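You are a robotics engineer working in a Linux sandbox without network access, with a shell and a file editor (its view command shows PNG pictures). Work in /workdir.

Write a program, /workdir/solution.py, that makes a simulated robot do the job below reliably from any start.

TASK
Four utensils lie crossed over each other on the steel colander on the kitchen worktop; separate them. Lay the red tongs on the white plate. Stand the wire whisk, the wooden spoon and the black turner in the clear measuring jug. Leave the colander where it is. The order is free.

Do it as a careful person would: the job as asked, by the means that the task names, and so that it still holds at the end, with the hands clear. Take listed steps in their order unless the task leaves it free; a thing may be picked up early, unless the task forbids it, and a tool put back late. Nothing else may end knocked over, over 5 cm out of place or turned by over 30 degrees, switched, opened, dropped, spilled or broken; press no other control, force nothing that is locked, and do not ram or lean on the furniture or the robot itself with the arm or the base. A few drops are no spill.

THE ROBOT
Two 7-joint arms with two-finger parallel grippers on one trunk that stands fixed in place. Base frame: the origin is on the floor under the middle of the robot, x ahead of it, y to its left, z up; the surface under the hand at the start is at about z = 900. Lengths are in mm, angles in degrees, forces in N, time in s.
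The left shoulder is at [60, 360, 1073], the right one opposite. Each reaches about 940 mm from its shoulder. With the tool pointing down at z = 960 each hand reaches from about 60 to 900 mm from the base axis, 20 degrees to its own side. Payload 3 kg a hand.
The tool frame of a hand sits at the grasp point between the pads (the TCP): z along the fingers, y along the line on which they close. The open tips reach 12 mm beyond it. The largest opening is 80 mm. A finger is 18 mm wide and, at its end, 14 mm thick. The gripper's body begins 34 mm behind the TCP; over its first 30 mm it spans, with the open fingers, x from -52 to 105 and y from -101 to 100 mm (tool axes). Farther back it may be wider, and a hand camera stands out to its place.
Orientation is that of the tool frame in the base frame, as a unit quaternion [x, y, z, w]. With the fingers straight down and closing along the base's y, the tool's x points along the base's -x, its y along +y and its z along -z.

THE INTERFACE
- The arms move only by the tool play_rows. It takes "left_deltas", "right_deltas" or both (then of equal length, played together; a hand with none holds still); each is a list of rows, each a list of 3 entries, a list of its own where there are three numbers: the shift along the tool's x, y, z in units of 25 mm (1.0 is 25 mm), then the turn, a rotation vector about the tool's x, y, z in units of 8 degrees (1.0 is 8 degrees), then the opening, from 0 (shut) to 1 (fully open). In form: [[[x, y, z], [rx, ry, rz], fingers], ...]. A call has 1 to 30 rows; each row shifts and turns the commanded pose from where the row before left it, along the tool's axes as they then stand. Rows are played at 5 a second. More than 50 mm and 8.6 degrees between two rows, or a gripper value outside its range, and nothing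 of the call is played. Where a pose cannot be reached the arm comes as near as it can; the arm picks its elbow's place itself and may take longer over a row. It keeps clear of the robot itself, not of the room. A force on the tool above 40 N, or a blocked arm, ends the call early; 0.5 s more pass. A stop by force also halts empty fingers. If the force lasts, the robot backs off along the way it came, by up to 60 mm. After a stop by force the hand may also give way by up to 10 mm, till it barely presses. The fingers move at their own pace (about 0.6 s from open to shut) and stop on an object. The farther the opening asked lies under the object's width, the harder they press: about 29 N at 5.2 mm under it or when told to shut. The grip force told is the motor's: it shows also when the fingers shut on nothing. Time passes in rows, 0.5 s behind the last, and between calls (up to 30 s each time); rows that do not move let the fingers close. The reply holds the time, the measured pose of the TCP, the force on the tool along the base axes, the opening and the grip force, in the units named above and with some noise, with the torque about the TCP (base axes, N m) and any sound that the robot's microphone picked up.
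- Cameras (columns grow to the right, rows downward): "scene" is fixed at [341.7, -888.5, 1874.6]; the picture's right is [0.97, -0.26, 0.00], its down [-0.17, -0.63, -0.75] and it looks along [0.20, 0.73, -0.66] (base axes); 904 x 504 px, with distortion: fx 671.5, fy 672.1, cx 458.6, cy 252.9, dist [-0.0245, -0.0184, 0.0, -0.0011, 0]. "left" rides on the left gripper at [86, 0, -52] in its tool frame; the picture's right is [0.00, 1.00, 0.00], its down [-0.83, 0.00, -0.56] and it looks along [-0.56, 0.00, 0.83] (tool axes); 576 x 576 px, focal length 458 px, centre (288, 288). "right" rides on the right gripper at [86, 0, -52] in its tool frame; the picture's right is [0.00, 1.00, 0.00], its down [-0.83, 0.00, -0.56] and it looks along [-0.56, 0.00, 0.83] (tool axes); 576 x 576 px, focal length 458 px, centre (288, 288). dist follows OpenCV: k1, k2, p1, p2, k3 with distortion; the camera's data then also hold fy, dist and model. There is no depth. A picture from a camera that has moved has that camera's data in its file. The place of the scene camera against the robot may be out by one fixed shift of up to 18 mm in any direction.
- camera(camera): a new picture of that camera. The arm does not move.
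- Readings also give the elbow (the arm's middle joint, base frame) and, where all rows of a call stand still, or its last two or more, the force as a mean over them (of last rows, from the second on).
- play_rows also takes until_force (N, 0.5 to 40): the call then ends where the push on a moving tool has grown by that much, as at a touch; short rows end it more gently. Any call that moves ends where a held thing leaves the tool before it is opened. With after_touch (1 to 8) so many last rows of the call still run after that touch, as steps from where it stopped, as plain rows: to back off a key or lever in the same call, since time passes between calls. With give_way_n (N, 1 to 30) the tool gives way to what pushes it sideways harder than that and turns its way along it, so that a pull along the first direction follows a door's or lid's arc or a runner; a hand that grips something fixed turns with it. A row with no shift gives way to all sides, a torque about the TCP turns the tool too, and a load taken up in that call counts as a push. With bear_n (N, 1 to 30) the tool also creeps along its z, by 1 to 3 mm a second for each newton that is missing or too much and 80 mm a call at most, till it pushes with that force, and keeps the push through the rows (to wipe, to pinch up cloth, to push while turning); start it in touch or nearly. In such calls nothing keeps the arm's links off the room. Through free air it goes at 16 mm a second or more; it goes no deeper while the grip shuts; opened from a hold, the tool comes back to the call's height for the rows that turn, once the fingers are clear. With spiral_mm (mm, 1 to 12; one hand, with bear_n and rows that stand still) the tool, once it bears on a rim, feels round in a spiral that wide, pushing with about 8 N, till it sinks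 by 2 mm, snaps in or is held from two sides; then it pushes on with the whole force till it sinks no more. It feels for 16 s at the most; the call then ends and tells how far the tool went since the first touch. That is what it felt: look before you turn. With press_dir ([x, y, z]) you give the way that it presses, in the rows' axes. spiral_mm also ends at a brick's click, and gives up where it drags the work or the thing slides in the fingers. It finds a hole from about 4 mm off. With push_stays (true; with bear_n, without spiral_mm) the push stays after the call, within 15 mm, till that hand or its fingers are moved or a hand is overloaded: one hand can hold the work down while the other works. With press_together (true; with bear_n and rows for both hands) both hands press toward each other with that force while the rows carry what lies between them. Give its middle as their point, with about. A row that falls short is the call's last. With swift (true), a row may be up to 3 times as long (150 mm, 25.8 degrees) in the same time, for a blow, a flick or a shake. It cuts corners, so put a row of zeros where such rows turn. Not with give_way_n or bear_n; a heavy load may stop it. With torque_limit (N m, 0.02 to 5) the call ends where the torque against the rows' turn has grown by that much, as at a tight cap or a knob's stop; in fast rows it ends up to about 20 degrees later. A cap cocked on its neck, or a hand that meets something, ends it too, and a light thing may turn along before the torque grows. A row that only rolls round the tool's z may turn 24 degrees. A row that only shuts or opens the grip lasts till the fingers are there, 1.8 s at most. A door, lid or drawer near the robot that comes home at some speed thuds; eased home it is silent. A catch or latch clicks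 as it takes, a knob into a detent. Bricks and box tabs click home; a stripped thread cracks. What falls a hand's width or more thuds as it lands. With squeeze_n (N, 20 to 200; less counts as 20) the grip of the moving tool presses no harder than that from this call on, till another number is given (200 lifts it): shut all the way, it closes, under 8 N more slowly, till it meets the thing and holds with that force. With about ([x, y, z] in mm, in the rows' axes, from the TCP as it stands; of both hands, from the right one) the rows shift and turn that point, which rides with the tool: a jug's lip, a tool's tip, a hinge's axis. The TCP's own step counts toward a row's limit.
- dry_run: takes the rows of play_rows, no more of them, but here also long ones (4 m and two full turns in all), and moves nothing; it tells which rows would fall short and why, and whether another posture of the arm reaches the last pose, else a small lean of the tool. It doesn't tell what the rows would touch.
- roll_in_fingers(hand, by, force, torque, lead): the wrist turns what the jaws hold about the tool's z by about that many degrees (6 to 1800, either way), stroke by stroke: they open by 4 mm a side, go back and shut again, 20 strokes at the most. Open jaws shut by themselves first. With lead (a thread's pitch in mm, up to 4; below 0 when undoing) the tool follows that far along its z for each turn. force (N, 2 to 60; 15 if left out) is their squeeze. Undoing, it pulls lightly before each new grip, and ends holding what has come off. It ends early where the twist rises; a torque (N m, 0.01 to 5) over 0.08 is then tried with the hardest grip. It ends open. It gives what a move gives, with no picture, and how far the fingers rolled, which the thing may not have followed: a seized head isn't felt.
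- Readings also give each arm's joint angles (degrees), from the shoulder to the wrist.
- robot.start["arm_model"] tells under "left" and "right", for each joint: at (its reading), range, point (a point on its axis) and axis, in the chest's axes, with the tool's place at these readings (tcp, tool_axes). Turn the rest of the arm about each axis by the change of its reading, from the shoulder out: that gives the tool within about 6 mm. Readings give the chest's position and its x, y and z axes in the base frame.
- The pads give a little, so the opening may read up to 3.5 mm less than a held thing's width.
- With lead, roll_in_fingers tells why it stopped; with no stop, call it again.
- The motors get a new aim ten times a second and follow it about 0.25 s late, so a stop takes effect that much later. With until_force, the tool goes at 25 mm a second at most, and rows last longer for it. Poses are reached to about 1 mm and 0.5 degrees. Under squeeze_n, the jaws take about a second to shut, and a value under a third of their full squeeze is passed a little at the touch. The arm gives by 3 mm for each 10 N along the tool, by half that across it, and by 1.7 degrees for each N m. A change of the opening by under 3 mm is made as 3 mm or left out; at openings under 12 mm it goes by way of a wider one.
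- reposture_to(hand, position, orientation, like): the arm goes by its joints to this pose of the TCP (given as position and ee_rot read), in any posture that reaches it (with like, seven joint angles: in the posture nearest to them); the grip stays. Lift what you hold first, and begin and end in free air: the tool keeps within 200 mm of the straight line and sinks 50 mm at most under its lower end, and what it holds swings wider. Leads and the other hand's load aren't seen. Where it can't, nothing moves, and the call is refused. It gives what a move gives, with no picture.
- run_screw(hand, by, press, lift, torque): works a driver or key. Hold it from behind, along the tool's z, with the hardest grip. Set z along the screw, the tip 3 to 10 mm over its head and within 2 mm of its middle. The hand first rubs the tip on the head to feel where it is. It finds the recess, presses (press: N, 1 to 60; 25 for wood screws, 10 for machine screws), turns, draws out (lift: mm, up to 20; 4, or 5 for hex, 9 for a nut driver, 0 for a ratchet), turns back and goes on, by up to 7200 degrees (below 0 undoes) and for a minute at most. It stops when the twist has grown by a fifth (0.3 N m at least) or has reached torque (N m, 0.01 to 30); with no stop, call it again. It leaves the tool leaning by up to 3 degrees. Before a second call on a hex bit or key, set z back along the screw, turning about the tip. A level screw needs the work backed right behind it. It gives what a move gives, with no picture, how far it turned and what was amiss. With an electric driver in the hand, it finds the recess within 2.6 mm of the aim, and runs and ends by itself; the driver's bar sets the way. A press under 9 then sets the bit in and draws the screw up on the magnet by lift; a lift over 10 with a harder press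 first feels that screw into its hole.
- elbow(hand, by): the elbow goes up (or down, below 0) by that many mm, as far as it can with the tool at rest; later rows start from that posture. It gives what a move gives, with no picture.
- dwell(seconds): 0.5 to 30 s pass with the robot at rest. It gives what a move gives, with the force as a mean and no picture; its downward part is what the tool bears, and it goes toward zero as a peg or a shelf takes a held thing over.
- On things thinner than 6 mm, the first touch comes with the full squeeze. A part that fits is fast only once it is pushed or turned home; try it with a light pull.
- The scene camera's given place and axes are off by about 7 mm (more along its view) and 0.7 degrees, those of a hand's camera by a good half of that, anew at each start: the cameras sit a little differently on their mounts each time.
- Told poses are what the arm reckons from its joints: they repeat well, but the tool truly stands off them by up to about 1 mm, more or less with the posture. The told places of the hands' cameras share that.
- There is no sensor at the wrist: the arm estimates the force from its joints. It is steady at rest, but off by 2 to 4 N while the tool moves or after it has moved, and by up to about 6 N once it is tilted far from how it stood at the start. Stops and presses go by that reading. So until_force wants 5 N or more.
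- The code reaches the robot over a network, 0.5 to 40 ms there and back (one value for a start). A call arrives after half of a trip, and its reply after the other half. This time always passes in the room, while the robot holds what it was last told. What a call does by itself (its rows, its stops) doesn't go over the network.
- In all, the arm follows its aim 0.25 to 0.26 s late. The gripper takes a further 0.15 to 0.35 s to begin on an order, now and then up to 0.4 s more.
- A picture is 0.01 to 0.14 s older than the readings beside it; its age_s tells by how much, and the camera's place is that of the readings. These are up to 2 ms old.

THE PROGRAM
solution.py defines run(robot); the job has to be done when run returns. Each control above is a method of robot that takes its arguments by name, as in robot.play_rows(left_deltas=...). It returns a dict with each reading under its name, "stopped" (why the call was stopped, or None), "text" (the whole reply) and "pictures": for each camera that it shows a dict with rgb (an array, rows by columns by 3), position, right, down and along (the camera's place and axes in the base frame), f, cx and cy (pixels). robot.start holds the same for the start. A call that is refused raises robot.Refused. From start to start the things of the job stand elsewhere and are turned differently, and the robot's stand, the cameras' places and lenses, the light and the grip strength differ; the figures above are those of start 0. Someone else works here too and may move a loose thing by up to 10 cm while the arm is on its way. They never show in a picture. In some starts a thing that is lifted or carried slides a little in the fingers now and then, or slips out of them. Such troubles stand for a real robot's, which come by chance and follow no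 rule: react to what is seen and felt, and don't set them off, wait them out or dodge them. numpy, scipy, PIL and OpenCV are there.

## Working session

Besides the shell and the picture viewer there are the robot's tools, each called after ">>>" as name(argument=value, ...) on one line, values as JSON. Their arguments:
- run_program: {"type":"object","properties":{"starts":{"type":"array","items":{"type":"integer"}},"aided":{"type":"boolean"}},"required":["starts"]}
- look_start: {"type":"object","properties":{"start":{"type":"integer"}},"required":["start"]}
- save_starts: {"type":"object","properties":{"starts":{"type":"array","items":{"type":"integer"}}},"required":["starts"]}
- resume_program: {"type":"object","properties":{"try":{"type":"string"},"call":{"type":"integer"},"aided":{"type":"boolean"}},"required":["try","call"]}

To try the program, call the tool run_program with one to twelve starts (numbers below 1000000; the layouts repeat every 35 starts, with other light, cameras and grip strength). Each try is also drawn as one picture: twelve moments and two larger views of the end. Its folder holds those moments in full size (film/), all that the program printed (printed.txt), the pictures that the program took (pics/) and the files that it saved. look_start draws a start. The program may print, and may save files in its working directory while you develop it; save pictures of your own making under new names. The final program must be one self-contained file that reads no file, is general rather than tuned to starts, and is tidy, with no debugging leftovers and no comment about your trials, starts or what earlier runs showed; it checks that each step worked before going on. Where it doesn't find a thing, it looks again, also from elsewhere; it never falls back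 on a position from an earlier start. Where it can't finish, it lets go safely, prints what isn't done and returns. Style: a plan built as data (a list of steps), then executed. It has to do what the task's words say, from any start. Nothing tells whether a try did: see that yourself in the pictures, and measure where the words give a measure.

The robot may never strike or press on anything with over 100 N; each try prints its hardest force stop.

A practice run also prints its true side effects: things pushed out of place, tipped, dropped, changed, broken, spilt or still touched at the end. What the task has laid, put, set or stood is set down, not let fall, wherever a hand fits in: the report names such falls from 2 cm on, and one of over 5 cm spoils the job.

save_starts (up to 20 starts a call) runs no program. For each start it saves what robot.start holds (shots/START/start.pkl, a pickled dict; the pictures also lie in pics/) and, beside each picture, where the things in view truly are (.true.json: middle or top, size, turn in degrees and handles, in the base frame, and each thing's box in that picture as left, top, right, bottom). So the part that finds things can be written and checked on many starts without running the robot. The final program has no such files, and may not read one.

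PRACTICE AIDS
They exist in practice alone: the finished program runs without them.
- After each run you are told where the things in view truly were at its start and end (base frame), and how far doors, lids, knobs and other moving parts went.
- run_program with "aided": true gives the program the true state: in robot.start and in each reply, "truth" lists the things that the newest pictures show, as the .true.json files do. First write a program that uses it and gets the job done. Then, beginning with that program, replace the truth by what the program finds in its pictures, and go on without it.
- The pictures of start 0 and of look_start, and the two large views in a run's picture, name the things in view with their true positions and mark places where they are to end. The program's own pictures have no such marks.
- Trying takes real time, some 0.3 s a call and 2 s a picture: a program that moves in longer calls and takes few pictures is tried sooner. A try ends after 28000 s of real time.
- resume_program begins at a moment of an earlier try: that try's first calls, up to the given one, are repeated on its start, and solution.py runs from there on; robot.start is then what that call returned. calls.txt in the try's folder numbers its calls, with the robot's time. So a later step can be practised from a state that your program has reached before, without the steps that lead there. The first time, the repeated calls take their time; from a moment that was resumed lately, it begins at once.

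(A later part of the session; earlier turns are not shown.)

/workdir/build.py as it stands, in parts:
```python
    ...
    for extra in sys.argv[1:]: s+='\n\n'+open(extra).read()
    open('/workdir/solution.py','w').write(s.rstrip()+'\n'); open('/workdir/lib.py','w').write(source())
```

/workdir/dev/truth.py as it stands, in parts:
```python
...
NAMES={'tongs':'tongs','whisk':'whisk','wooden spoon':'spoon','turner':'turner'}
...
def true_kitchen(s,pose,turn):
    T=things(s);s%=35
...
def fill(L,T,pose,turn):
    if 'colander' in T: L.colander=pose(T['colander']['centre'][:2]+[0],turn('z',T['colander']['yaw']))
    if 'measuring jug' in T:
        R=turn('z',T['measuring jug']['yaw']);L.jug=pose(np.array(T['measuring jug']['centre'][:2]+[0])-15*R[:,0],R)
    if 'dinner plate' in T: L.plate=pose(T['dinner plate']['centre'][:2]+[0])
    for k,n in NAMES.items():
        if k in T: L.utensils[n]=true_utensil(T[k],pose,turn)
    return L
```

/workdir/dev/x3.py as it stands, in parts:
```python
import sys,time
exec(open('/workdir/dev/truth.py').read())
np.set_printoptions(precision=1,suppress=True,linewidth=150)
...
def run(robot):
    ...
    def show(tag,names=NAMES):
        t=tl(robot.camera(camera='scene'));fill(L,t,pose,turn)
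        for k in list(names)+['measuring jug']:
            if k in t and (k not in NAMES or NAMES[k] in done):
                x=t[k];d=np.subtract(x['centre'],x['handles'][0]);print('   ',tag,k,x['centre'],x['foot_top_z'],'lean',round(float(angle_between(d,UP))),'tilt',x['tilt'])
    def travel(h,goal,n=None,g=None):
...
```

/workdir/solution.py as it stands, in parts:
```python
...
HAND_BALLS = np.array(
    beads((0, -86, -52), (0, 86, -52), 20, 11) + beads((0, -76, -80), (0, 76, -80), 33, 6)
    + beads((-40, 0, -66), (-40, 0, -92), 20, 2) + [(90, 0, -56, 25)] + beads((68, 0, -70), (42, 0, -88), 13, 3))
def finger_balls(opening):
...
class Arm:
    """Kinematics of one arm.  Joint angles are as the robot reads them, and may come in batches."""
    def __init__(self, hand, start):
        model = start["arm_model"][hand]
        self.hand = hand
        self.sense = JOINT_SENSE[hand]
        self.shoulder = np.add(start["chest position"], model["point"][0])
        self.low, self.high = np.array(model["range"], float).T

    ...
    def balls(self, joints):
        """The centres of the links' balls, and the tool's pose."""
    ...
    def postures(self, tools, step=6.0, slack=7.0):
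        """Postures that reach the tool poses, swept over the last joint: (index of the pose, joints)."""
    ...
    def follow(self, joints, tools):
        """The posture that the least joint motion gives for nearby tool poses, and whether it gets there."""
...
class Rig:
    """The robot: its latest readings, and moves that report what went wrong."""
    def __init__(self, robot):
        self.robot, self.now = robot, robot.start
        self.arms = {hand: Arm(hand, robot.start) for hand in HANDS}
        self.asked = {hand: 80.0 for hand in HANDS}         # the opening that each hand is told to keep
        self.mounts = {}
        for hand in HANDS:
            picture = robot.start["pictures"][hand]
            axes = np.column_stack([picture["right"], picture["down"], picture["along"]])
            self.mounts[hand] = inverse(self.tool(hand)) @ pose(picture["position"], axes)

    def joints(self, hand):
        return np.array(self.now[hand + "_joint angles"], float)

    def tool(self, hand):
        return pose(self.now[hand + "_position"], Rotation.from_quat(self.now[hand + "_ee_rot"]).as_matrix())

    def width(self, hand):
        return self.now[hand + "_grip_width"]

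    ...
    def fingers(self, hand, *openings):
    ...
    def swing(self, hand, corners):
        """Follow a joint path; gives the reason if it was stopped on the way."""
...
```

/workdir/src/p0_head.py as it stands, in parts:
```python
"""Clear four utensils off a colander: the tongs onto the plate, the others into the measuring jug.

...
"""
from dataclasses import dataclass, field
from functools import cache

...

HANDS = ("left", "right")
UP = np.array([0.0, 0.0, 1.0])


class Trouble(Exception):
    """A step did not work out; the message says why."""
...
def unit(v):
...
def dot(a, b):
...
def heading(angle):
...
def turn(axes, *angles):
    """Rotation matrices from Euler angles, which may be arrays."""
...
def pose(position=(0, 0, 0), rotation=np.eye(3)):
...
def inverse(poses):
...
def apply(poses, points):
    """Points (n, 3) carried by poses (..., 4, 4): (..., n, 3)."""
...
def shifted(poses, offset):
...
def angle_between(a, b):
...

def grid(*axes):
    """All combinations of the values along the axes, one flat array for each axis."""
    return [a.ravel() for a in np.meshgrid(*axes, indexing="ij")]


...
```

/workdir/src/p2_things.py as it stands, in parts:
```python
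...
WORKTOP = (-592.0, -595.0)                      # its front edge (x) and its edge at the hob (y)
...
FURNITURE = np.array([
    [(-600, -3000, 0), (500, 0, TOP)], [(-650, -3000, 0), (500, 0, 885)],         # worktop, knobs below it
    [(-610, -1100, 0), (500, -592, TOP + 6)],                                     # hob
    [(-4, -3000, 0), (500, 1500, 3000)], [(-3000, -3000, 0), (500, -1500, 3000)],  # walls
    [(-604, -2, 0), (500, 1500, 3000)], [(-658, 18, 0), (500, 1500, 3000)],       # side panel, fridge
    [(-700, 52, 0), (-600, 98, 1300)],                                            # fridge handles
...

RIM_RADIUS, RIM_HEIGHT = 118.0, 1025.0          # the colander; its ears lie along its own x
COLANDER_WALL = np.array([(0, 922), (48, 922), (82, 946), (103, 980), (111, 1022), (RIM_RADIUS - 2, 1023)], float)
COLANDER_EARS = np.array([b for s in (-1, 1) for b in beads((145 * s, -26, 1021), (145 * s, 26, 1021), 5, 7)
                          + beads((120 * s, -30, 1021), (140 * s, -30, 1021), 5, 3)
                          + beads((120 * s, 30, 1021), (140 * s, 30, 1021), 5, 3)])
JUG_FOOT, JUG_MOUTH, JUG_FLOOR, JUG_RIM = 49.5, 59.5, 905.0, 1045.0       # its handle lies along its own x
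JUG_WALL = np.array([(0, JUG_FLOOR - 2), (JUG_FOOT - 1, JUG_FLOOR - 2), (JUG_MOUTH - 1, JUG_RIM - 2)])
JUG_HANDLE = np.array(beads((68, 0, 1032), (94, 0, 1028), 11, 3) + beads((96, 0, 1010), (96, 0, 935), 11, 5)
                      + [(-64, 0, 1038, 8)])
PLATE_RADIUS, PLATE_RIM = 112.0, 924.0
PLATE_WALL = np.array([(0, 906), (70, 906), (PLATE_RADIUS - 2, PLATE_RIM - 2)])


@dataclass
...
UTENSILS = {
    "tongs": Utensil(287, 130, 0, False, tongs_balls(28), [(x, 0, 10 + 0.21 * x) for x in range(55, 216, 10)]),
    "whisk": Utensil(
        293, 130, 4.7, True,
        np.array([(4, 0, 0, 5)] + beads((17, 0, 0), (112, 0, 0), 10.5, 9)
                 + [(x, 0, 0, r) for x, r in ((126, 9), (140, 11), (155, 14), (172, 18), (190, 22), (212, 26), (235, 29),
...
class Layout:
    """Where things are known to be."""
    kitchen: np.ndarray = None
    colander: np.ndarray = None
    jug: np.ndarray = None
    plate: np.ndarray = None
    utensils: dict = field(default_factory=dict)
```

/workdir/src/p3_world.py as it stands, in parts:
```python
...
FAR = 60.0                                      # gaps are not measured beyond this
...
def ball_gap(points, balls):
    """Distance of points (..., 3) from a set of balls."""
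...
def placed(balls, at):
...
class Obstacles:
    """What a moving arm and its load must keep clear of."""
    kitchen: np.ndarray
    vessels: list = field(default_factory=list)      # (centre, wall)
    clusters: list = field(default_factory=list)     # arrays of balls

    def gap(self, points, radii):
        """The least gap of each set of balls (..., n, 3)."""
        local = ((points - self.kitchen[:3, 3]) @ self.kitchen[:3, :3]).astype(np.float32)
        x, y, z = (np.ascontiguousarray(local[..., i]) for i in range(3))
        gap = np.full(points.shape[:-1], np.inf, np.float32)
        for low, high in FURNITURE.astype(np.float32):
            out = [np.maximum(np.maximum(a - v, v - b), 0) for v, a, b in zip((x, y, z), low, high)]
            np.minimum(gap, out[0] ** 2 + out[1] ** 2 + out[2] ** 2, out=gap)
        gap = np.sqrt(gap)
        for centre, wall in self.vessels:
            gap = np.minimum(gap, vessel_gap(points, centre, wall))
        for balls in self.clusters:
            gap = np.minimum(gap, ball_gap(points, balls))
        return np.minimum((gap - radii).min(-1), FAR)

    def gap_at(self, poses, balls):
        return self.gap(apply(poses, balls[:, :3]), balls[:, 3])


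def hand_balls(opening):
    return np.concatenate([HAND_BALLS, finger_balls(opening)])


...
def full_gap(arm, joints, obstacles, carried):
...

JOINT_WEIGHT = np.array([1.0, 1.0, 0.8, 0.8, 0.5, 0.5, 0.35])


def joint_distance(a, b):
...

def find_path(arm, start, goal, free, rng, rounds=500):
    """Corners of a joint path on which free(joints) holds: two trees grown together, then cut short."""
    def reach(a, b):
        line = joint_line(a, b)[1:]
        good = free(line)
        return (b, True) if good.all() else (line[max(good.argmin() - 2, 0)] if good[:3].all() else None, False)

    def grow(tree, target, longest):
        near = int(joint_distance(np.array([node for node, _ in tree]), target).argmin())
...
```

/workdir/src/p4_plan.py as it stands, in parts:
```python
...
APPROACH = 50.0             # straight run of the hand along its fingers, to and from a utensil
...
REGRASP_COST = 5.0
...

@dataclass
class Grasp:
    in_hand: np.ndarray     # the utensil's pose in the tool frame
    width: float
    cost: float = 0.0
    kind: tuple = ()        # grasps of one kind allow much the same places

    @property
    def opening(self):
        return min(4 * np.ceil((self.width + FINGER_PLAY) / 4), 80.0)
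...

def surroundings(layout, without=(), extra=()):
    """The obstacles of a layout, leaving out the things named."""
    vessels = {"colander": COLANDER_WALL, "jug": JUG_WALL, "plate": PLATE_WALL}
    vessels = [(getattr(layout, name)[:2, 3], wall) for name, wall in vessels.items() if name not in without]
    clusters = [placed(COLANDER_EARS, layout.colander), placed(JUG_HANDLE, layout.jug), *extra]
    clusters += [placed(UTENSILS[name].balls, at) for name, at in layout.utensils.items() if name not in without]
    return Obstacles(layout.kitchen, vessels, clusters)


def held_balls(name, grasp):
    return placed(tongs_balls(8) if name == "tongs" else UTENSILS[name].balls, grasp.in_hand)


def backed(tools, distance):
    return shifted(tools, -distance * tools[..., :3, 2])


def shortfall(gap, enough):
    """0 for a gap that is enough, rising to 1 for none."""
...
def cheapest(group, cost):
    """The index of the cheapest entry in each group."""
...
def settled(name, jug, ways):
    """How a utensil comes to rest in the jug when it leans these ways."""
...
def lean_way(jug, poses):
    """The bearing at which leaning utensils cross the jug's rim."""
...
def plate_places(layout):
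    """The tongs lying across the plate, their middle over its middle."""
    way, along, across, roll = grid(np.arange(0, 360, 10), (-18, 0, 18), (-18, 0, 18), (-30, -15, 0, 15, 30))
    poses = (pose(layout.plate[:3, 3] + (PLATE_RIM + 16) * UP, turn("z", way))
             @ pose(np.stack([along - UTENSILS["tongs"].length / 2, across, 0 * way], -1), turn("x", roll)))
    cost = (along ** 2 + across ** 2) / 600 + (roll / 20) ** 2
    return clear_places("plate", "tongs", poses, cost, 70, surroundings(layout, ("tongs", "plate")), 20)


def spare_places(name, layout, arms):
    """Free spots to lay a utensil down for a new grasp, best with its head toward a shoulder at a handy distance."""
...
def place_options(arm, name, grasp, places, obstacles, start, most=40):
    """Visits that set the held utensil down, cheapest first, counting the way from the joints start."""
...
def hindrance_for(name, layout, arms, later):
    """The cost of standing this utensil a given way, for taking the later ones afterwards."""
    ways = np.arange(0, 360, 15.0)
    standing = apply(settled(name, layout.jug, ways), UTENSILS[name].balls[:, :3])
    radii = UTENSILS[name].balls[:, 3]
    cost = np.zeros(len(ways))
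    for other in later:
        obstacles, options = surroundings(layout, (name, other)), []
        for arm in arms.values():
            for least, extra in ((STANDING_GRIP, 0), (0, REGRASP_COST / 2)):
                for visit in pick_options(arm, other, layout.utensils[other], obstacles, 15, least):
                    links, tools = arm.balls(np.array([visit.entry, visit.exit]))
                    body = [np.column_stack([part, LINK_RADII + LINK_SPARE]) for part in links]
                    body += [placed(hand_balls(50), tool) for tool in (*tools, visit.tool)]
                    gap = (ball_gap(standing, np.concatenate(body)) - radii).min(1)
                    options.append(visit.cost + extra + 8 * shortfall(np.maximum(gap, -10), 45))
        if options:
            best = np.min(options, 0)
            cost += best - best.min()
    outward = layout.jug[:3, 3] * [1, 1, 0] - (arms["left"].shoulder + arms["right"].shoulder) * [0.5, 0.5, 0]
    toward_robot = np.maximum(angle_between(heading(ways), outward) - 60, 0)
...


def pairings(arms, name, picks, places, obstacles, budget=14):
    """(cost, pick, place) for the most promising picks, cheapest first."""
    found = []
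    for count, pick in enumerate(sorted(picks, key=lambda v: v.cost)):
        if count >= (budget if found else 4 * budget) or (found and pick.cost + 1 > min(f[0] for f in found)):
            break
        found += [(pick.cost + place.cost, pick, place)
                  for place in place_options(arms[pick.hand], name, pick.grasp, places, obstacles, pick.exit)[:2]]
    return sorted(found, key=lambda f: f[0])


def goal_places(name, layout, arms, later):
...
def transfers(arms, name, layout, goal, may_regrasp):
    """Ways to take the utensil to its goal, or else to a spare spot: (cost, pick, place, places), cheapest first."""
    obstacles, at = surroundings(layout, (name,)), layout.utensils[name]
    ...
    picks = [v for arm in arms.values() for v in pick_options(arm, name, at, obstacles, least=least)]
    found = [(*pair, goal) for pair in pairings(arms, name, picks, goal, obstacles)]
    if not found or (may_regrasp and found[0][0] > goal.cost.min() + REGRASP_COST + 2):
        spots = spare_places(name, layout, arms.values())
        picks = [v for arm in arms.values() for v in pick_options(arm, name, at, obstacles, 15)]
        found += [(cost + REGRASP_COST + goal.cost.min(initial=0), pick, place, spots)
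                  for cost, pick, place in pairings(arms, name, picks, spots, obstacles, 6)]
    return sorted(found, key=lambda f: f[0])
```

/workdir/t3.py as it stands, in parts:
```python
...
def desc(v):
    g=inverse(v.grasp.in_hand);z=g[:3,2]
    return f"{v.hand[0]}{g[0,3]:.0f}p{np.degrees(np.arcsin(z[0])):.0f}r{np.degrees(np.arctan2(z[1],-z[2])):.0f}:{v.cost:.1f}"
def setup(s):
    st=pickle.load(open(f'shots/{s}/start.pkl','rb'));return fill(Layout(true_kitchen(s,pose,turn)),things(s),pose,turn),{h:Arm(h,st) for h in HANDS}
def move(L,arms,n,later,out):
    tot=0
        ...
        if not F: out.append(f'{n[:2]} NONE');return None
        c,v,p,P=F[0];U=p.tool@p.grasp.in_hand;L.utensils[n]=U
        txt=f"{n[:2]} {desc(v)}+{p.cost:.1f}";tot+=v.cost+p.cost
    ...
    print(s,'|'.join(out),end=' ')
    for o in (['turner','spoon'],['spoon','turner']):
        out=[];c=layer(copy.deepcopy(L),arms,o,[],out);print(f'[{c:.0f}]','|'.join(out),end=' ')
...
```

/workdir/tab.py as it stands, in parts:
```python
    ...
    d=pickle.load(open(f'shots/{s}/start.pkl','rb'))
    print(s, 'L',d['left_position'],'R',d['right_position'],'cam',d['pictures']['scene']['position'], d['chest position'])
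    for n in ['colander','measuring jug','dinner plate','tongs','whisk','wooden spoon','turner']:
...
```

```bash
cd /workdir; python3 - <<'E'
p='src/p0_head.py';s=open(p).read()
s=s.replace('''HANDS = ("left", "right")
''','''HANDS = ("left", "right")
OTHER = {"left": "right", "right": "left"}
''')
s=s.replace("from dataclasses import dataclass, field\n","from collections import Counter\nfrom dataclasses import dataclass, field, replace\n")
s=s.replace('''def grid(*axes):''','''def realigned(old, new, along):
    """The pose old, moved by the least that gives it the x axis of new and its point so far along that axis."""
    rotation = Rotation.align_vectors([new[:3, 0]], [old[:3, 0]])[0].as_matrix() @ old[:3, :3]
    return pose(new[:3, 3] + along * (new[:3, 0] - rotation[:, 0]), rotation)


def grid(*axes):''') if 0 else s.replace('''def grid(*axes):''','''def realigned(old, new):
    """The pose old with the origin and the x axis of new, turned no more than that takes."""
    return pose(new[:3, 3], Rotation.align_vectors([new[:3, 0]], [old[:3, 0]])[0].as_matrix() @ old[:3, :3])


def on_axis(at, *distances):
    """Points along the x axis of a pose."""
    return at[:3, 3] + np.outer(distances, at[:3, 0])


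def grid(*axes):''')
open(p,'w').write(s)

p='src/p3_world.py';s=open(p).read()
s=s.replace('''    clusters: list = field(default_factory=list)     # arrays of balls
''','''    clusters: list = field(default_factory=list)     # arrays of balls
    boxes: tuple = tuple(FURNITURE)
''').replace("for low, high in FURNITURE.astype(np.float32):","for low, high in np.array(self.boxes, np.float32):")
s=s.replace('''def hand_balls(opening):''','''def surroundings(layout, without=(), extra=()):
    """The obstacles of a layout, leaving out the things named."""
    obstacles = Obstacles(layout.kitchen, [], list(extra))
    for name, (wall, handles) in VESSELS.items():
        at = layout.things.get(name)
        if at is None:
            obstacles.boxes += (UNSEEN_THINGS,)
            continue
        if name not in without:
            obstacles.vessels.append((at[:2, 3], wall))
        if handles is not None:
            obstacles.clusters.append(placed(handles, at))
    obstacles.clusters += [placed(UTENSILS[name].balls, at) for name, at in layout.things.items()
                           if name in UTENSILS and name not in without]
    return obstacles


def hand_balls(opening):''')
s+='''

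def safe_path(arm, start, goal, obstacles, carried, rng, weight=None):
    """A joint path that keeps clear wherever its ends allow, and the point weight (tool frame) over the worktop."""
    def room(joints):
        gap = full_gap(arm, joints, obstacles, carried)
        if weight is None:
            return gap
        inside = apply(inverse(obstacles.kitchen) @ arm.tool(joints), weight)[..., 0, 0] - WORKTOP[0]
        return np.minimum(gap, inside / 2)

    ends = np.array([start, goal])
    at_ends = room(ends) - 1.5
    for growth, rounds in ((2.0, 150), (0.7, 300), (0.0, 500)):
        def free(joints):
            wanted = (at_ends + growth * joint_distance(joints[:, None], ends)).min(1)
            return room(joints) > np.minimum(wanted, PATH_MARGIN)
        path = find_path(arm, start, goal, free, rng, rounds)
        if path:
            return path
    return None
'''
s=s.replace("JOINT_WEIGHT = np.array([1.0, 1.0, 0.8, 0.8, 0.5, 0.5, 0.35])\n","JOINT_WEIGHT = np.array([1.0, 1.0, 0.8, 0.8, 0.5, 0.5, 0.35])\nPATH_MARGIN = 22.0\n").replace("rng, rounds=500):","rng, rounds):")
open(p,'w').write(s)

p='src/p2_things.py';s=open(p).read()
s=s.replace('''
RIM_RADIUS, RIM_HEIGHT''','''UNSEEN_THINGS = np.array([(-640, -1100, 0), (0, 0, 1100)], float)                 # shunned till they are found

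RIM_RADIUS, RIM_HEIGHT''',1)
s=s.replace('''(PLATE_RADIUS - 2, PLATE_RIM - 2)])
''','''(PLATE_RADIUS - 2, PLATE_RIM - 2)])
VESSELS = {"colander": (COLANDER_WALL, COLANDER_EARS), "jug": (JUG_WALL, JUG_HANDLE), "plate": (PLATE_WALL, None)}
''')
s=s[:s.index("    colander: np.ndarray = None")]+"    things: dict = field(default_factory=dict)\n"
open(p,'w').write(s)

p='src/p4_plan.py';s=open(p).read()
a=s.index("def surroundings(");b=s.index("def held_balls(")
s=s[:a]+s[b:]
s=s.replace("layout.jug",'layout.things["jug"]').replace("layout.plate",'layout.things["plate"]').replace("layout.utensils[","layout.things[")
s=s.replace('''def surroundings(''','''XX''')
s=s.replace('''    found = [(*pair, goal) for pair in pairings(arms, name, picks, goal, obstacles)]
    if not found or (may_regrasp and found[0][0] > goal.cost.min() + REGRASP_COST + 2):''','''    found = pairings(arms, name, picks, goal, obstacles)
    if not found or (may_regrasp and found[0].cost > goal.cost.min() + REGRASP_COST + 2):''')
s=s.replace('''        found += [(cost + REGRASP_COST + goal.cost.min(initial=0), pick, place, spots)
                  for cost, pick, place in pairings(arms, name, picks, spots, obstacles, 6)]
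    return sorted(found, key=lambda f: f[0])''','''        found += [replace(route, cost=route.cost + REGRASP_COST + goal.cost.min(initial=0))
                  for route in pairings(arms, name, picks, spots, obstacles, 6)]
    return sorted(found, key=lambda route: route.cost)''')
s=s.replace('''"""Ways to take the utensil to its goal, or else to a spare spot: (cost, pick, place, places), cheapest first."""''','''"""Routes that take the utensil to its goal, or else to a spare spot, cheapest first."""''')
s=s.replace('''"""(cost, pick, place) for the most promising picks, cheapest first."""''','''"""Routes from the most promising picks to the places, cheapest first."""''')
s=s.replace("min(f[0] for f in found)","min(r.cost for r in found)").replace("found += [(pick.cost + place.cost, pick, place)","found += [Route(pick, place, places, pick.cost + place.cost)").replace("return sorted(found, key=lambda f: f[0])","return sorted(found, key=lambda route: route.cost)")
s=s.replace('''def held_balls(''','''@dataclass
class Route:
    pick: Visit
    place: Visit
    places: Places
    cost: float


def held_balls(''')
s+='''

# ---------------------------------------------------------------------------------- choosing where to look from

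def hidden(eyes, points, balls):
    """Which points (n, 3) the balls hide from each eye (m, 3): (m, n)."""
    sight = points - eyes[:, None]
    to_ball = balls[:, :3] - eyes[:, None]
    length = np.linalg.norm(sight, axis=-1)[..., None]
    along = sight @ np.swapaxes(to_ball, 1, 2) / length
    return ((dot(to_ball, to_ball)[:, None] - along ** 2 < balls[:, 3] ** 2) & (along > 0) & (along < length - 8)).any(-1)


def look_postures(arm, mount, points, blockers, liking, obstacles, start):
    """Postures in which the hand's camera shows the points, best first.  liking(sights) is the cost of a direction."""
    middle = (points.min(0) + points.max(0)) / 2
    way, height, distance = grid(np.arange(0, 360, 15), np.arange(20, 81, 12), np.arange(280, 701, 60))
    facing = turn("ZY", way, 90 + height)
    eyes = middle - distance[:, None] * facing[:, :, 2]
    cost = distance / 130 + liking(facing[:, :, 2]) + 10 * hidden(eyes, points, blockers).mean(1)
    near = (np.linalg.norm(eyes - arm.shoulder, axis=1) < 850) & (obstacles.gap(eyes[:, None], 25) > 40)
    index, roll = grid(np.flatnonzero(near), np.arange(0, 360, 20))
    cameras = pose(eyes[index], facing[index] @ turn("z", roll) @ turn("x", -4))
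    seen = apply(inverse(cameras), points)
    right, down = np.abs(seen[..., 0] / seen[..., 2]), seen[..., 1] / seen[..., 2]
    cut_off = (np.maximum(right, np.abs(down)) > 0.58) | ((right > 0.35) & (down > 0.27))      # or behind a finger
    cost, tools = cost[index] + 14 * cut_off.mean(1), cameras @ inverse(mount)
    order, found = np.argsort(cost), []
    for first in range(0, len(order), 300):
        batch = order[first:first + 300]
        if found and cost[batch[0]] + 0.6 > min(found)[0]:
            break
        batch = batch[obstacles.gap_at(tools[batch], HAND_BALLS) > 35]
        index, joints = arm.postures(tools[batch], step=15.0, slack=10.0)
        gap = full_gap(arm, joints, obstacles, hand_balls(80))
        total = cost[batch][index] + joint_distance(joints, start) / 90 + 4 * shortfall(gap, FAR) + 99 * (gap < 25)
        found += [(total[i], tuple(joints[i])) for i in cheapest(index, total) if gap[i] >= 25]
    return [np.array(joints) for _, joints in sorted(found)]
'''
open(p,'w').write(s)

p='dev/truth.py';s=open(p).read()
s=s.replace("L.colander=","L.things['colander']=").replace("L.jug=","L.things['jug']=").replace("L.plate=","L.things['plate']=").replace("L.utensils[","L.things[")
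open(p,'w').write(s)
p='t3.py';s=open(p).read()
s=s.replace("L.utensils[","L.things[").replace("L.jug","L.things['jug']").replace("c,v,p,P=F[0]","v,p,P=F[0].pick,F[0].place,F[0].places").replace("['turner','spoon'],['spoon','turner']","['spoon','turner'],")
open(p,'w').write(s)
E
cat > src/p8_job.py <<'E'


# ---------------------------------------------------------------------------------- the job

GOALS = {"tongs": "plate", "whisk": "jug", "spoon": "jug", "turner": "jug"}
TOUCH = 10.0                # force at which a move near things is given up
SLIGHT = 7.0                # a change up to this is made up for without planning anew


@dataclass
class Step:
    action: str             # a method of Job
    name: str               # the utensil that it deals with


def slope_liking(best):
    """The cost of looking down at another slope than the best."""
    return lambda sights: ((np.degrees(np.arcsin(-sights[:, 2])) - best) / 25) ** 2


def moved_by(name, old, new):
    """The farthest that any part of a thing lies from where it was."""
    stations = (0, UTENSILS[name].length) if name in UTENSILS else (0,)
    return np.linalg.norm(on_axis(new, *stations) - on_axis(old, *stations), axis=1).max()


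class Job:
    """The actions that a plan is made of.  Each raises Trouble if it did not work."""

    def __init__(self, robot):
        self.rig = Rig(robot)
        self.layout = Layout()
        self.eyes = Eyes(self.rig, self.layout)
        self.rng = np.random.default_rng(0)
        self.route = None           # how the present utensil is to be moved
        self.held = None            # its name, while it is in a hand
        self.failures = Counter()

    # ------------------------------------------------------------------ moving and looking

    def load(self, hand):
        """Balls round the hand and what it holds, in the tool frame."""
        if self.held and hand == self.route.place.hand:
            grasp = self.route.place.grasp
            return np.concatenate([hand_balls(grasp.width), held_balls(self.held, grasp)])
        return hand_balls(self.rig.asked[hand])

    def body(self, hand):
        return np.concatenate([self.rig.body(hand), placed(self.load(hand), self.rig.tool(hand)) + [0, 0, 0, 10]])

    def path(self, hand, goal):
        weight = None
        if self.held and hand == self.route.place.hand:
            weight = on_axis(self.route.place.grasp.in_hand, UTENSILS[self.held].balance)
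        obstacles = surroundings(self.layout, extra=[self.body(OTHER[hand])])
        return safe_path(self.rig.arms[hand], self.rig.joints(hand), goal, obstacles, self.load(hand), self.rng, weight)

    def travel(self, hand, goals):
        """Go to the first of these postures to which there is a way."""
        path = next(filter(None, (self.path(hand, goal) for goal in goals[:4])), None)
        if path is None:
            raise Trouble(f"no way for the {hand} arm")
        self.check_move(hand, self.rig.swing(hand, path))

    def glide(self, hand, target, **options):
        self.check_move(hand, self.rig.glide(hand, target, **options))

    def check_move(self, hand, stopped):
        if self.held and hand == self.route.place.hand and self.rig.width(hand) < 3:
            name, self.held = self.held, None
            raise Trouble(f"the {name} slipped out of the fingers")
        if stopped:
            raise Trouble(f"the {hand} arm was stopped: {stopped}")

    def watch(self, hand, points, liking, keep_out=()):
        """Bring the hand's camera to where it shows the points, clear of the balls keep_out."""
        if self.rig.asked[hand] < 80 and self.load_free(hand):
            self.rig.fingers(hand, 80)
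        others = [self.body(OTHER[hand]), *keep_out]
        blockers = np.concatenate(keep_out or others) - [0, 0, 0, 15]
        obstacles = surroundings(self.layout, extra=others)
        self.travel(hand, look_postures(self.rig.arms[hand], self.rig.mounts[hand], points, blockers, liking,
                                        obstacles, self.rig.joints(hand)))

    def load_free(self, hand):
        return surroundings(self.layout).gap_at(self.rig.tool(hand), finger_balls(80)) > 8

    def second_opinion(self, hand, points, slope):
        """Look at the points from another side than the other hand does."""
        other = unit(points.mean(0) - (self.rig.tool(OTHER[hand]) @ self.rig.mounts[OTHER[hand]])[:3, 3])
        self.watch(hand, points, lambda sights: slope_liking(slope)(sights) + 4 * shortfall(angle_between(sights, other), 70))

    def outline(self, name):
        """Points that span a vessel and what lies on it or stands in it."""
        rings = {"colander": [(165, 1035)], "plate": [(145, 925)], "jug": [(55, 900), (95, 1045), (120, 1150)]}[name]
        return self.layout.things[name][:3, 3] + np.concatenate(
            [radius * heading(np.arange(0, 360, 45.0)) + height * UP for radius, height in rings])

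    def nearer_hand(self, point):
        return min(HANDS, key=lambda hand: np.linalg.norm(self.rig.arms[hand].shoulder - point))

    # ------------------------------------------------------------------ actions

    def survey(self, _=None):
        """Find everything: from afar first, then from close by."""
        self.eyes.find_kitchen()
        self.eyes.look()
        hand = self.nearer_hand(self.layout.things["jug"][:3, 3])
        self.watch(hand, self.outline("jug")[:16], slope_liking(70))
        self.watch(OTHER[hand], self.outline("colander"), slope_liking(55))
        self.eyes.look()
        self.second_opinion(hand, self.outline("colander"), 55)
        self.eyes.look()

    def prepare(self, name):
        """Choose how to move the utensil; if no grasp serves its goal, lay it down where one does."""
        later = [other for other in self.left_to_do() if other != name and other in self.layout.things]
        for may_regrasp in (True, False, False):
            if name not in self.layout.things:
                raise Trouble(f"the {name} is not in sight")
            goal = goal_places(name, self.layout, self.rig.arms, later)
            routes = transfers(self.rig.arms, name, self.layout, goal, may_regrasp)
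            if not routes:
                raise Trouble(f"no hand can take the {name} now")
            self.route = routes[0]
            if self.route.places is goal:
                return
            self.take(name)
            self.put(name)
            self.inspect(name)
        raise Trouble(f"no grasp on the {name} serves")

    def post_observer(self, name):
        """Let the idle hand watch both ends of the route, out of the other's way."""
        pick, place, places = self.route.pick, self.route.place, self.route.places
        arm, held = self.rig.arms[pick.hand], held_balls(name, pick.grasp)
        keep_out = [self.rig.body(pick.hand, joints) for joints in (pick.entry, place.entry, place.exit)]
        keep_out.append(placed(held, arm.tool(place.entry)) * [1, 1, 1, 0] + [0, 0, 0, 15])
        length, lying = UTENSILS[name].length, place.tool @ place.grasp.in_hand
        points = np.concatenate([on_axis(self.layout.things[name], 0, length / 2, length), on_axis(lying, 0, 70, 140),
                                 on_axis(shifted(lying, places.rise * UP), 0, 70, 140, length)])
        self.watch(OTHER[pick.hand], points, keep_out=keep_out, liking=lambda sights: slope_liking(38)(sights)
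                   + 3 * shortfall(np.abs(sights @ place.tool[:3, 1]), 0.7) * (places.where == "jug"))

    def take(self, name):
        pick = self.route.pick
        hand, planned = pick.hand, self.layout.things[name]
        self.post_observer(name)
        self.rig.fingers(hand, pick.grasp.opening)
        self.travel(hand, [pick.entry])
        self.eyes.look()
        found = self.layout.things.get(name)
        if found is None or np.linalg.norm(on_axis(found, pick.grasp.along) - on_axis(planned, pick.grasp.along)) > SLIGHT:
            raise Trouble(f"the {name} is not where it was")
        tool = realigned(planned, found) @ inverse(pick.grasp.in_hand)
        self.glide(hand, backed(tool, APPROACH - 12))
        self.glide(hand, tool, until_force=TOUCH)
        self.rig.fingers(hand, 0)
        if self.rig.width(hand) < 3:
            raise Trouble(f"the fingers shut on nothing at the {name}")
        self.held = name
        del self.layout.things[name]
        self.glide(hand, shifted(tool, (pick.leave - pick.tool)[:3, 3]), speed=40)

    def aim(self, name, vessel_was):
        """Look at the held utensil and its goal: the tool pose at which to let go, or None if much has changed."""
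        place, where = self.route.place, self.route.places.where
        planned = place.tool @ place.grasp.in_hand
        in_hand = realigned(place.grasp.in_hand, self.eyes.look(held=(place.hand, name, place.grasp.in_hand)))
        if where in VESSELS:
            if where not in self.layout.things:
                raise Trouble(f"the {where} is not in sight")
            planned = shifted(planned, (self.layout.things[where] - vessel_was)[:3, 3])
        tool = planned @ inverse(in_hand)
        change = np.linalg.norm(apply(tool, HAND_BALLS[:, :3]) - apply(place.tool, HAND_BALLS[:, :3]), axis=1).max()
        if change <= 2 * SLIGHT:
            return tool
        place.grasp = replace(place.grasp, in_hand=in_hand)
        return None

    def choose_place(self, name):
        """Choose anew where to set the held utensil down: at its goal if the grasp allows, else on a spare spot."""
        hand, grasp = self.route.place.hand, self.route.place.grasp
        later = [other for other in self.left_to_do() if other != name and other in self.layout.things]
        for places in (goal_places(name, self.layout, self.rig.arms, later),
                       spare_places(name, self.layout, self.rig.arms.values())):
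            visits = place_options(self.rig.arms[hand], name, grasp, places, surroundings(self.layout), self.rig.joints(hand))
            if visits:
                self.route = replace(self.route, place=visits[0], places=places)
                return
        raise Trouble(f"no place for the {name} as it is held")

    def put(self, name):
        hand = self.route.place.hand
        for _ in range(6):
            place, places = self.route.place, self.route.places
            vessel_was = self.layout.things.get(places.where)
            self.travel(hand, [place.entry])
            above = self.rig.tool(hand)
            tool = self.aim(name, vessel_was)
            if tool is not None:
                above = shifted(tool, places.rise * UP)
                self.glide(hand, above)
                self.glide(hand, shifted(tool, 0.6 * places.rise * UP), until_force=TOUCH)
                tool = self.aim(name, vessel_was)
            if tool is not None:
                break
            self.glide(hand, above)
            self.choose_place(name)
        else:
            raise Trouble(f"the {name} could not be lined up")
        self.glide(hand, shifted(tool, 0.5 * places.rise * UP), until_force=TOUCH)
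        self.glide(hand, tool, until_force=TOUCH)
        self.held, self.layout.things[name] = None, place.tool @ place.grasp.in_hand
        self.rig.fingers(hand, place.grasp.opening)
        self.glide(hand, backed(self.rig.tool(hand), APPROACH), speed=40)
        if places.where == "jug":
            jug = self.layout.things["jug"]
            self.layout.things[name] = settled(name, jug, lean_way(jug, self.layout.things[name]))
        self.eyes.look()

    def inspect(self, name):
        """Look from close by at the utensil that was set down."""
        where = self.route.places.where
        points = self.outline(where) if where in VESSELS else on_axis(
            self.route.place.tool @ self.route.place.grasp.in_hand, -40, UTENSILS[name].length + 40)
        self.second_opinion(self.route.place.hand, points, 55)
        self.eyes.look()

    def confirm(self, name):
        if not self.is_done(name):
            raise Trouble(f"the {name} did not end at the {GOALS[name]}")

    # ------------------------------------------------------------------ the state of the job

    def is_done(self, name):
        at, vessel = self.layout.things.get(name), self.layout.things.get(GOALS[name])
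        if at is None or vessel is None:
            return False
        end, middle = on_axis(at, 0, UTENSILS[name].length / 2) - vessel[:3, 3]
        if GOALS[name] == "plate":
            return np.hypot(*middle[:2]) < 0.55 * PLATE_RADIUS and middle[2] < PLATE_RIM + 35
        return np.hypot(*end[:2]) < JUG_MOUTH and end[2] < JUG_FLOOR + 45 and angle_between(at[:3, 0], UP) < 45

    def left_to_do(self):
        return [name for name in GOALS if not self.is_done(name)]

    def lies_under(self, name, other):
        """Whether lifting the one utensil would lift the other."""
        things = self.layout.things
        if name == other or name not in things or other not in things:
            return False
        own, others = (placed(UTENSILS[n].balls, things[n]) for n in (name, other))
        return (ball_gap(own[:, :3] + 18 * UP, others) - own[:, 3]).min() < min(0, (ball_gap(own[:, :3] - 18 * UP, others) - own[:, 3]).min())

    def recover(self):
        """After trouble: get the hands free and clear, and look at everything again."""
        if self.held:
            name = self.held
            self.choose_place(name)
            self.put(name)
        for hand in HANDS:
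            if self.rig.asked[hand] == 0:
                self.rig.fingers(hand, self.route.place.grasp.opening)
                self.rig.glide(hand, backed(self.rig.tool(hand), APPROACH), until_force=TOUCH)
        self.survey()


def build_plan(job):
    """The steps still to do: utensils that lie on top come first, and those that gave trouble wait."""
    waiting, plan = job.left_to_do(), []
    while waiting:
        name = min(waiting, key=lambda n: (any(job.lies_under(n, other) for other in waiting), job.failures[n]))
        waiting.remove(name)
        plan += [Step(action, name) for action in ("prepare", "take", "put", "inspect", "confirm")]
    return plan


def run(robot):
    job = Job(robot)
    job.survey()
    for _ in range(8):
        plan = build_plan(job)
        if not plan:
            break
        for step in plan:
            try:
                getattr(job, step.action)(step.name)
            except Trouble as trouble:
                print(f"{step.action} {step.name}: {trouble}")
                job.failures[step.name] += 1
                job.recover()
                break
    print("Not done:", job.left_to_do())
E
cat > dev/aided.py <<'E'
import sys, time, pickle, json, copy
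exec(open('/workdir/dev/truth.py').read())
np.set_printoptions(precision=0, suppress=True, linewidth=170)
SHORT = {**NAMES, 'colander': 'colander', 'measuring jug': 'jug', 'dinner plate': 'plate'}
LOG = open('log.txt', 'w')
def log(*a): print(*a, file=LOG, flush=True)
def tl(r):
    t = r.get('truth') or []
    return {x['name']: x for x in (t if isinstance(t, list) else t['things']) if x['name'] in SHORT}
def desc(v):
    g = inverse(v.grasp.in_hand); z = g[:3, 2]
    return f"{v.hand[0]}{g[0,3]:.0f}p{np.degrees(np.arcsin(z[0])):.0f}r{np.degrees(np.arctan2(z[1],-z[2])):.0f}:{v.cost:.1f}"

class Spy:
    """Wraps the robot: logs calls and what the truth says has moved."""
    def __init__(self, robot):
        self._r, self.start, self.Refused = robot, robot.start, robot.Refused
        self.T, self.shown, self.n, self.job, self.now, self.inhand = tl(robot.start), {}, 0, None, robot.start, None
        self.shown = dict(self.T)
    def __getattr__(self, name):
        def call(**kw):
            self.n += 1
            r = getattr(self._r, name)(**kw)
            if 'left_position' in r: self.now = r
            if r.get('stopped'): log(f'  #{self.n} STOPPED', r['stopped'])
            if 'microphone' in r['text'] or 'sound' in r['text']: log(f'  #{self.n} SOUND', [l for l in r['text'].split('\n') if 'sound' in l or 'microphone' in l])
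            self.fresh = tl(r); self.T.update(self.fresh)
            held = self.job and self.job.held
            for k, t in self.fresh.items():
                if SHORT[k] == held:
                    h = self.job.route.place.hand
                    tool = pose(self.now[h + '_position'], Rotation.from_quat(self.now[h + '_ee_rot']).as_matrix())
                    p = apply(inverse(tool), np.array([t['handles'][0], t['centre']]))
                    if self.inhand is None or np.abs(p - self.inhand).max() > 3:
                        log(f'  #{self.n} t{self.now["time"]:.0f} inhand {held}', p.ravel(), 'w', self.now[h + '_grip_width']); self.inhand = p
                    self.shown[k] = t
                elif k not in self.shown or np.abs(np.subtract(t['centre'], self.shown[k]['centre'])).max() > 2.5:
                    log(f'  #{self.n} t{self.now["time"]:.0f} {name} moved {SHORT[k]}', self.shown.get(k, {}).get('centre'), '->', t['centre'], 'z', t['foot_top_z'], 'yaw', t['yaw'],
                        'tcp', *[np.array(self.now[h + '_position']) for h in HANDS]); self.shown[k] = t
            if not held: self.inhand = None
            return r
        return call

class TruthEyes:
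    def __init__(self, rig, layout):
        self.rig, self.layout, self.records = rig, layout, []
        T = rig.robot.T
        self.s = min(range(35), key=lambda k: sum(np.abs(np.subtract(things(k)[n]['centre'], T[n]['centre'])).sum() for n in T if n in things(k)))
        rig.robot.T.update({k: v for k, v in things(self.s).items() if k in SHORT and k not in T})
    def find_kitchen(self): self.layout.kitchen = true_kitchen(self.s, pose, turn)
    def look(self, held=None):
        spy = self.rig.robot; calls = {}; before = copy.deepcopy(self.layout.things)
        for c in ('left', 'right', 'scene'):
            spy.camera(camera=c); calls[c] = spy.n
        fill(self.layout, spy.T, pose, turn); truth = copy.deepcopy(self.layout.things); out = None
        for n in UTENSILS:
            if n in before and n != 'tongs' and angle_between(before[n][:3, 0], UP) < 60: self.layout.things[n] = realigned(before[n], self.layout.things[n])
        if held:
            out = inverse(self.rig.tool(held[0])) @ self.layout.things.pop(held[1])
            if held[1] == 'tongs': out = held[2]
        self.records.append(dict(calls=calls, held=held, before=before, truth=truth, raw=copy.deepcopy(spy.T), now={k: v for k, v in self.rig.now.items() if k not in ('pictures', 'truth', 'arm_model')},
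                                 step=sys._getframe(1).f_code.co_name, s=self.s, asked=dict(self.rig.asked)))
        pickle.dump(self.records, open('looks.pkl', 'wb'))
        return out

def spy_on(job_class):
    def wrap(name):
        inner = getattr(job_class, name)
        def outer(self, *a, **k):
            spy = self.rig.robot; spy.job = self; t0 = time.process_time()
            log(f'#{spy.n} t{spy.now["time"]:.0f} {name}', *a)
            try: return inner(self, *a, **k)
            except Trouble as e: log('  TROUBLE', e); raise
            finally:
                if name in ('prepare', 'choose_place') and self.route: log('  route', desc(self.route.pick), self.route.places.where, f'{self.route.place.cost:.1f} cpu {time.process_time()-t0:.0f}')
                if name == 'take': log('  width', self.rig.width(self.route.pick.hand), 'of', self.route.pick.grasp.width)
        setattr(job_class, name, outer)
    for n in ('survey', 'prepare', 'take', 'put', 'inspect', 'recover', 'choose_place'): wrap(n)
spy_on(Job)
Eyes = TruthEyes
plain_run = run
def run(robot):
    pickle.dump({k: v for k, v in robot.start.items()}, open('start.pkl', 'wb'))
    t0 = time.time()
    try: plain_run(Spy(robot))
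    finally: log('real', round(time.time() - t0), 'cpu', round(time.process_time()))
E
python3 build.py dev/aided.py; python3 t3.py 14
cat > t6.py <<'E'
# offline dry run of the job with a kinematic fake robot
import sys,os,pickle,numpy as np
os.makedirs('/tmp/fake',exist_ok=True);src=open('solution.py').read();os.chdir('/tmp/fake');exec(src)
class Fake:
    class Refused(Exception): pass
    def __init__(s,k):
        s.start=pickle.load(open(f'/workdir/shots/{k}/start.pkl','rb'));s.start['truth']=list(things(k).values());s.r={a:b for a,b in s.start.items() if a not in('truth','pictures')}
        s.arms={h:Arm(h,s.start) for h in HANDS};s.r['text']=''
    def set(s,h,q):
        T=s.arms[h].tool(q);s.r={**s.r,h+'_joint angles':list(q),h+'_position':T[:3,3].tolist(),h+'_ee_rot':Rotation.from_matrix(T[:3,:3]).as_quat().tolist(),'stopped':None};return s.r
    def reposture_to(s,hand,position,like,orientation):
        s.r['time']+=1+joint_distance(np.array(like),np.array(s.r[hand+'_joint angles']))/40;return s.set(hand,np.array(like))
    def play_rows(s,**k):
        h='left' if 'left_deltas' in k else 'right';q=np.array(s.r[h+'_joint angles']);T=s.arms[h].tool(q)
        for a,b,w in k[h+'_deltas']:
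            T=T@pose(np.array(a)*25,Rotation.from_rotvec(np.radians(b)*8).as_matrix());q,ok=s.arms[h].follow(q,T)
            if not ok: print('short',h)
        s.r['time']+=0.5+len(k[h+'_deltas'])/5;s.r[h+'_grip_width']=max(w*80,10);return s.set(h,q)
    def camera(s,camera): return dict(text='')
def look(self,held=None):
    if not self.layout.things: fill(self.layout,things(self.s),pose,turn)
    return held and held[2]
TruthEyes.look=look
for k in sys.argv[1:]: run(Fake(int(k)))
print(open('log.txt').read())
E
time python3 t6.py 14
```

```text
14 to r155p-10r0:0.1+0.5|wh r230p20r10:2.3+2.3 w-87l28 [9] sp r181p0r30:0.3+4.8 w89l21|tu l181p10r0:0.1+3.9 w136l19 35s
Not done: []
#0 t0 survey
#4 t6 prepare tongs
  route r155p-10r0:0.1 plate 0.5 cpu 9
#4 t6 take tongs
  width 10 of 42.55
#19 t28 put tongs
#27 t37 inspect tongs
#29 t39 prepare whisk
  route r230p20r10:2.3 jug 2.3 cpu 32
#29 t39 take whisk
  width 10 of 56
#41 t55 put whisk
#52 t71 inspect whisk
#54 t74 prepare spoon
  route r181p0r30:0.3 jug 4.8 cpu 12
#54 t74 take spoon
  width 10 of 12
#66 t90 put spoon
#76 t104 inspect spoon
#82 t112 prepare turner
  route l181p10r0:0.1 jug 3.9 cpu 4
#82 t112 take turner
  width 10 of 9.5
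#94 t129 put turner
#104 t143 inspect turner
real 47 cpu 89

real	0m47.966s
user	1m25.076s
sys	0m4.654s
```

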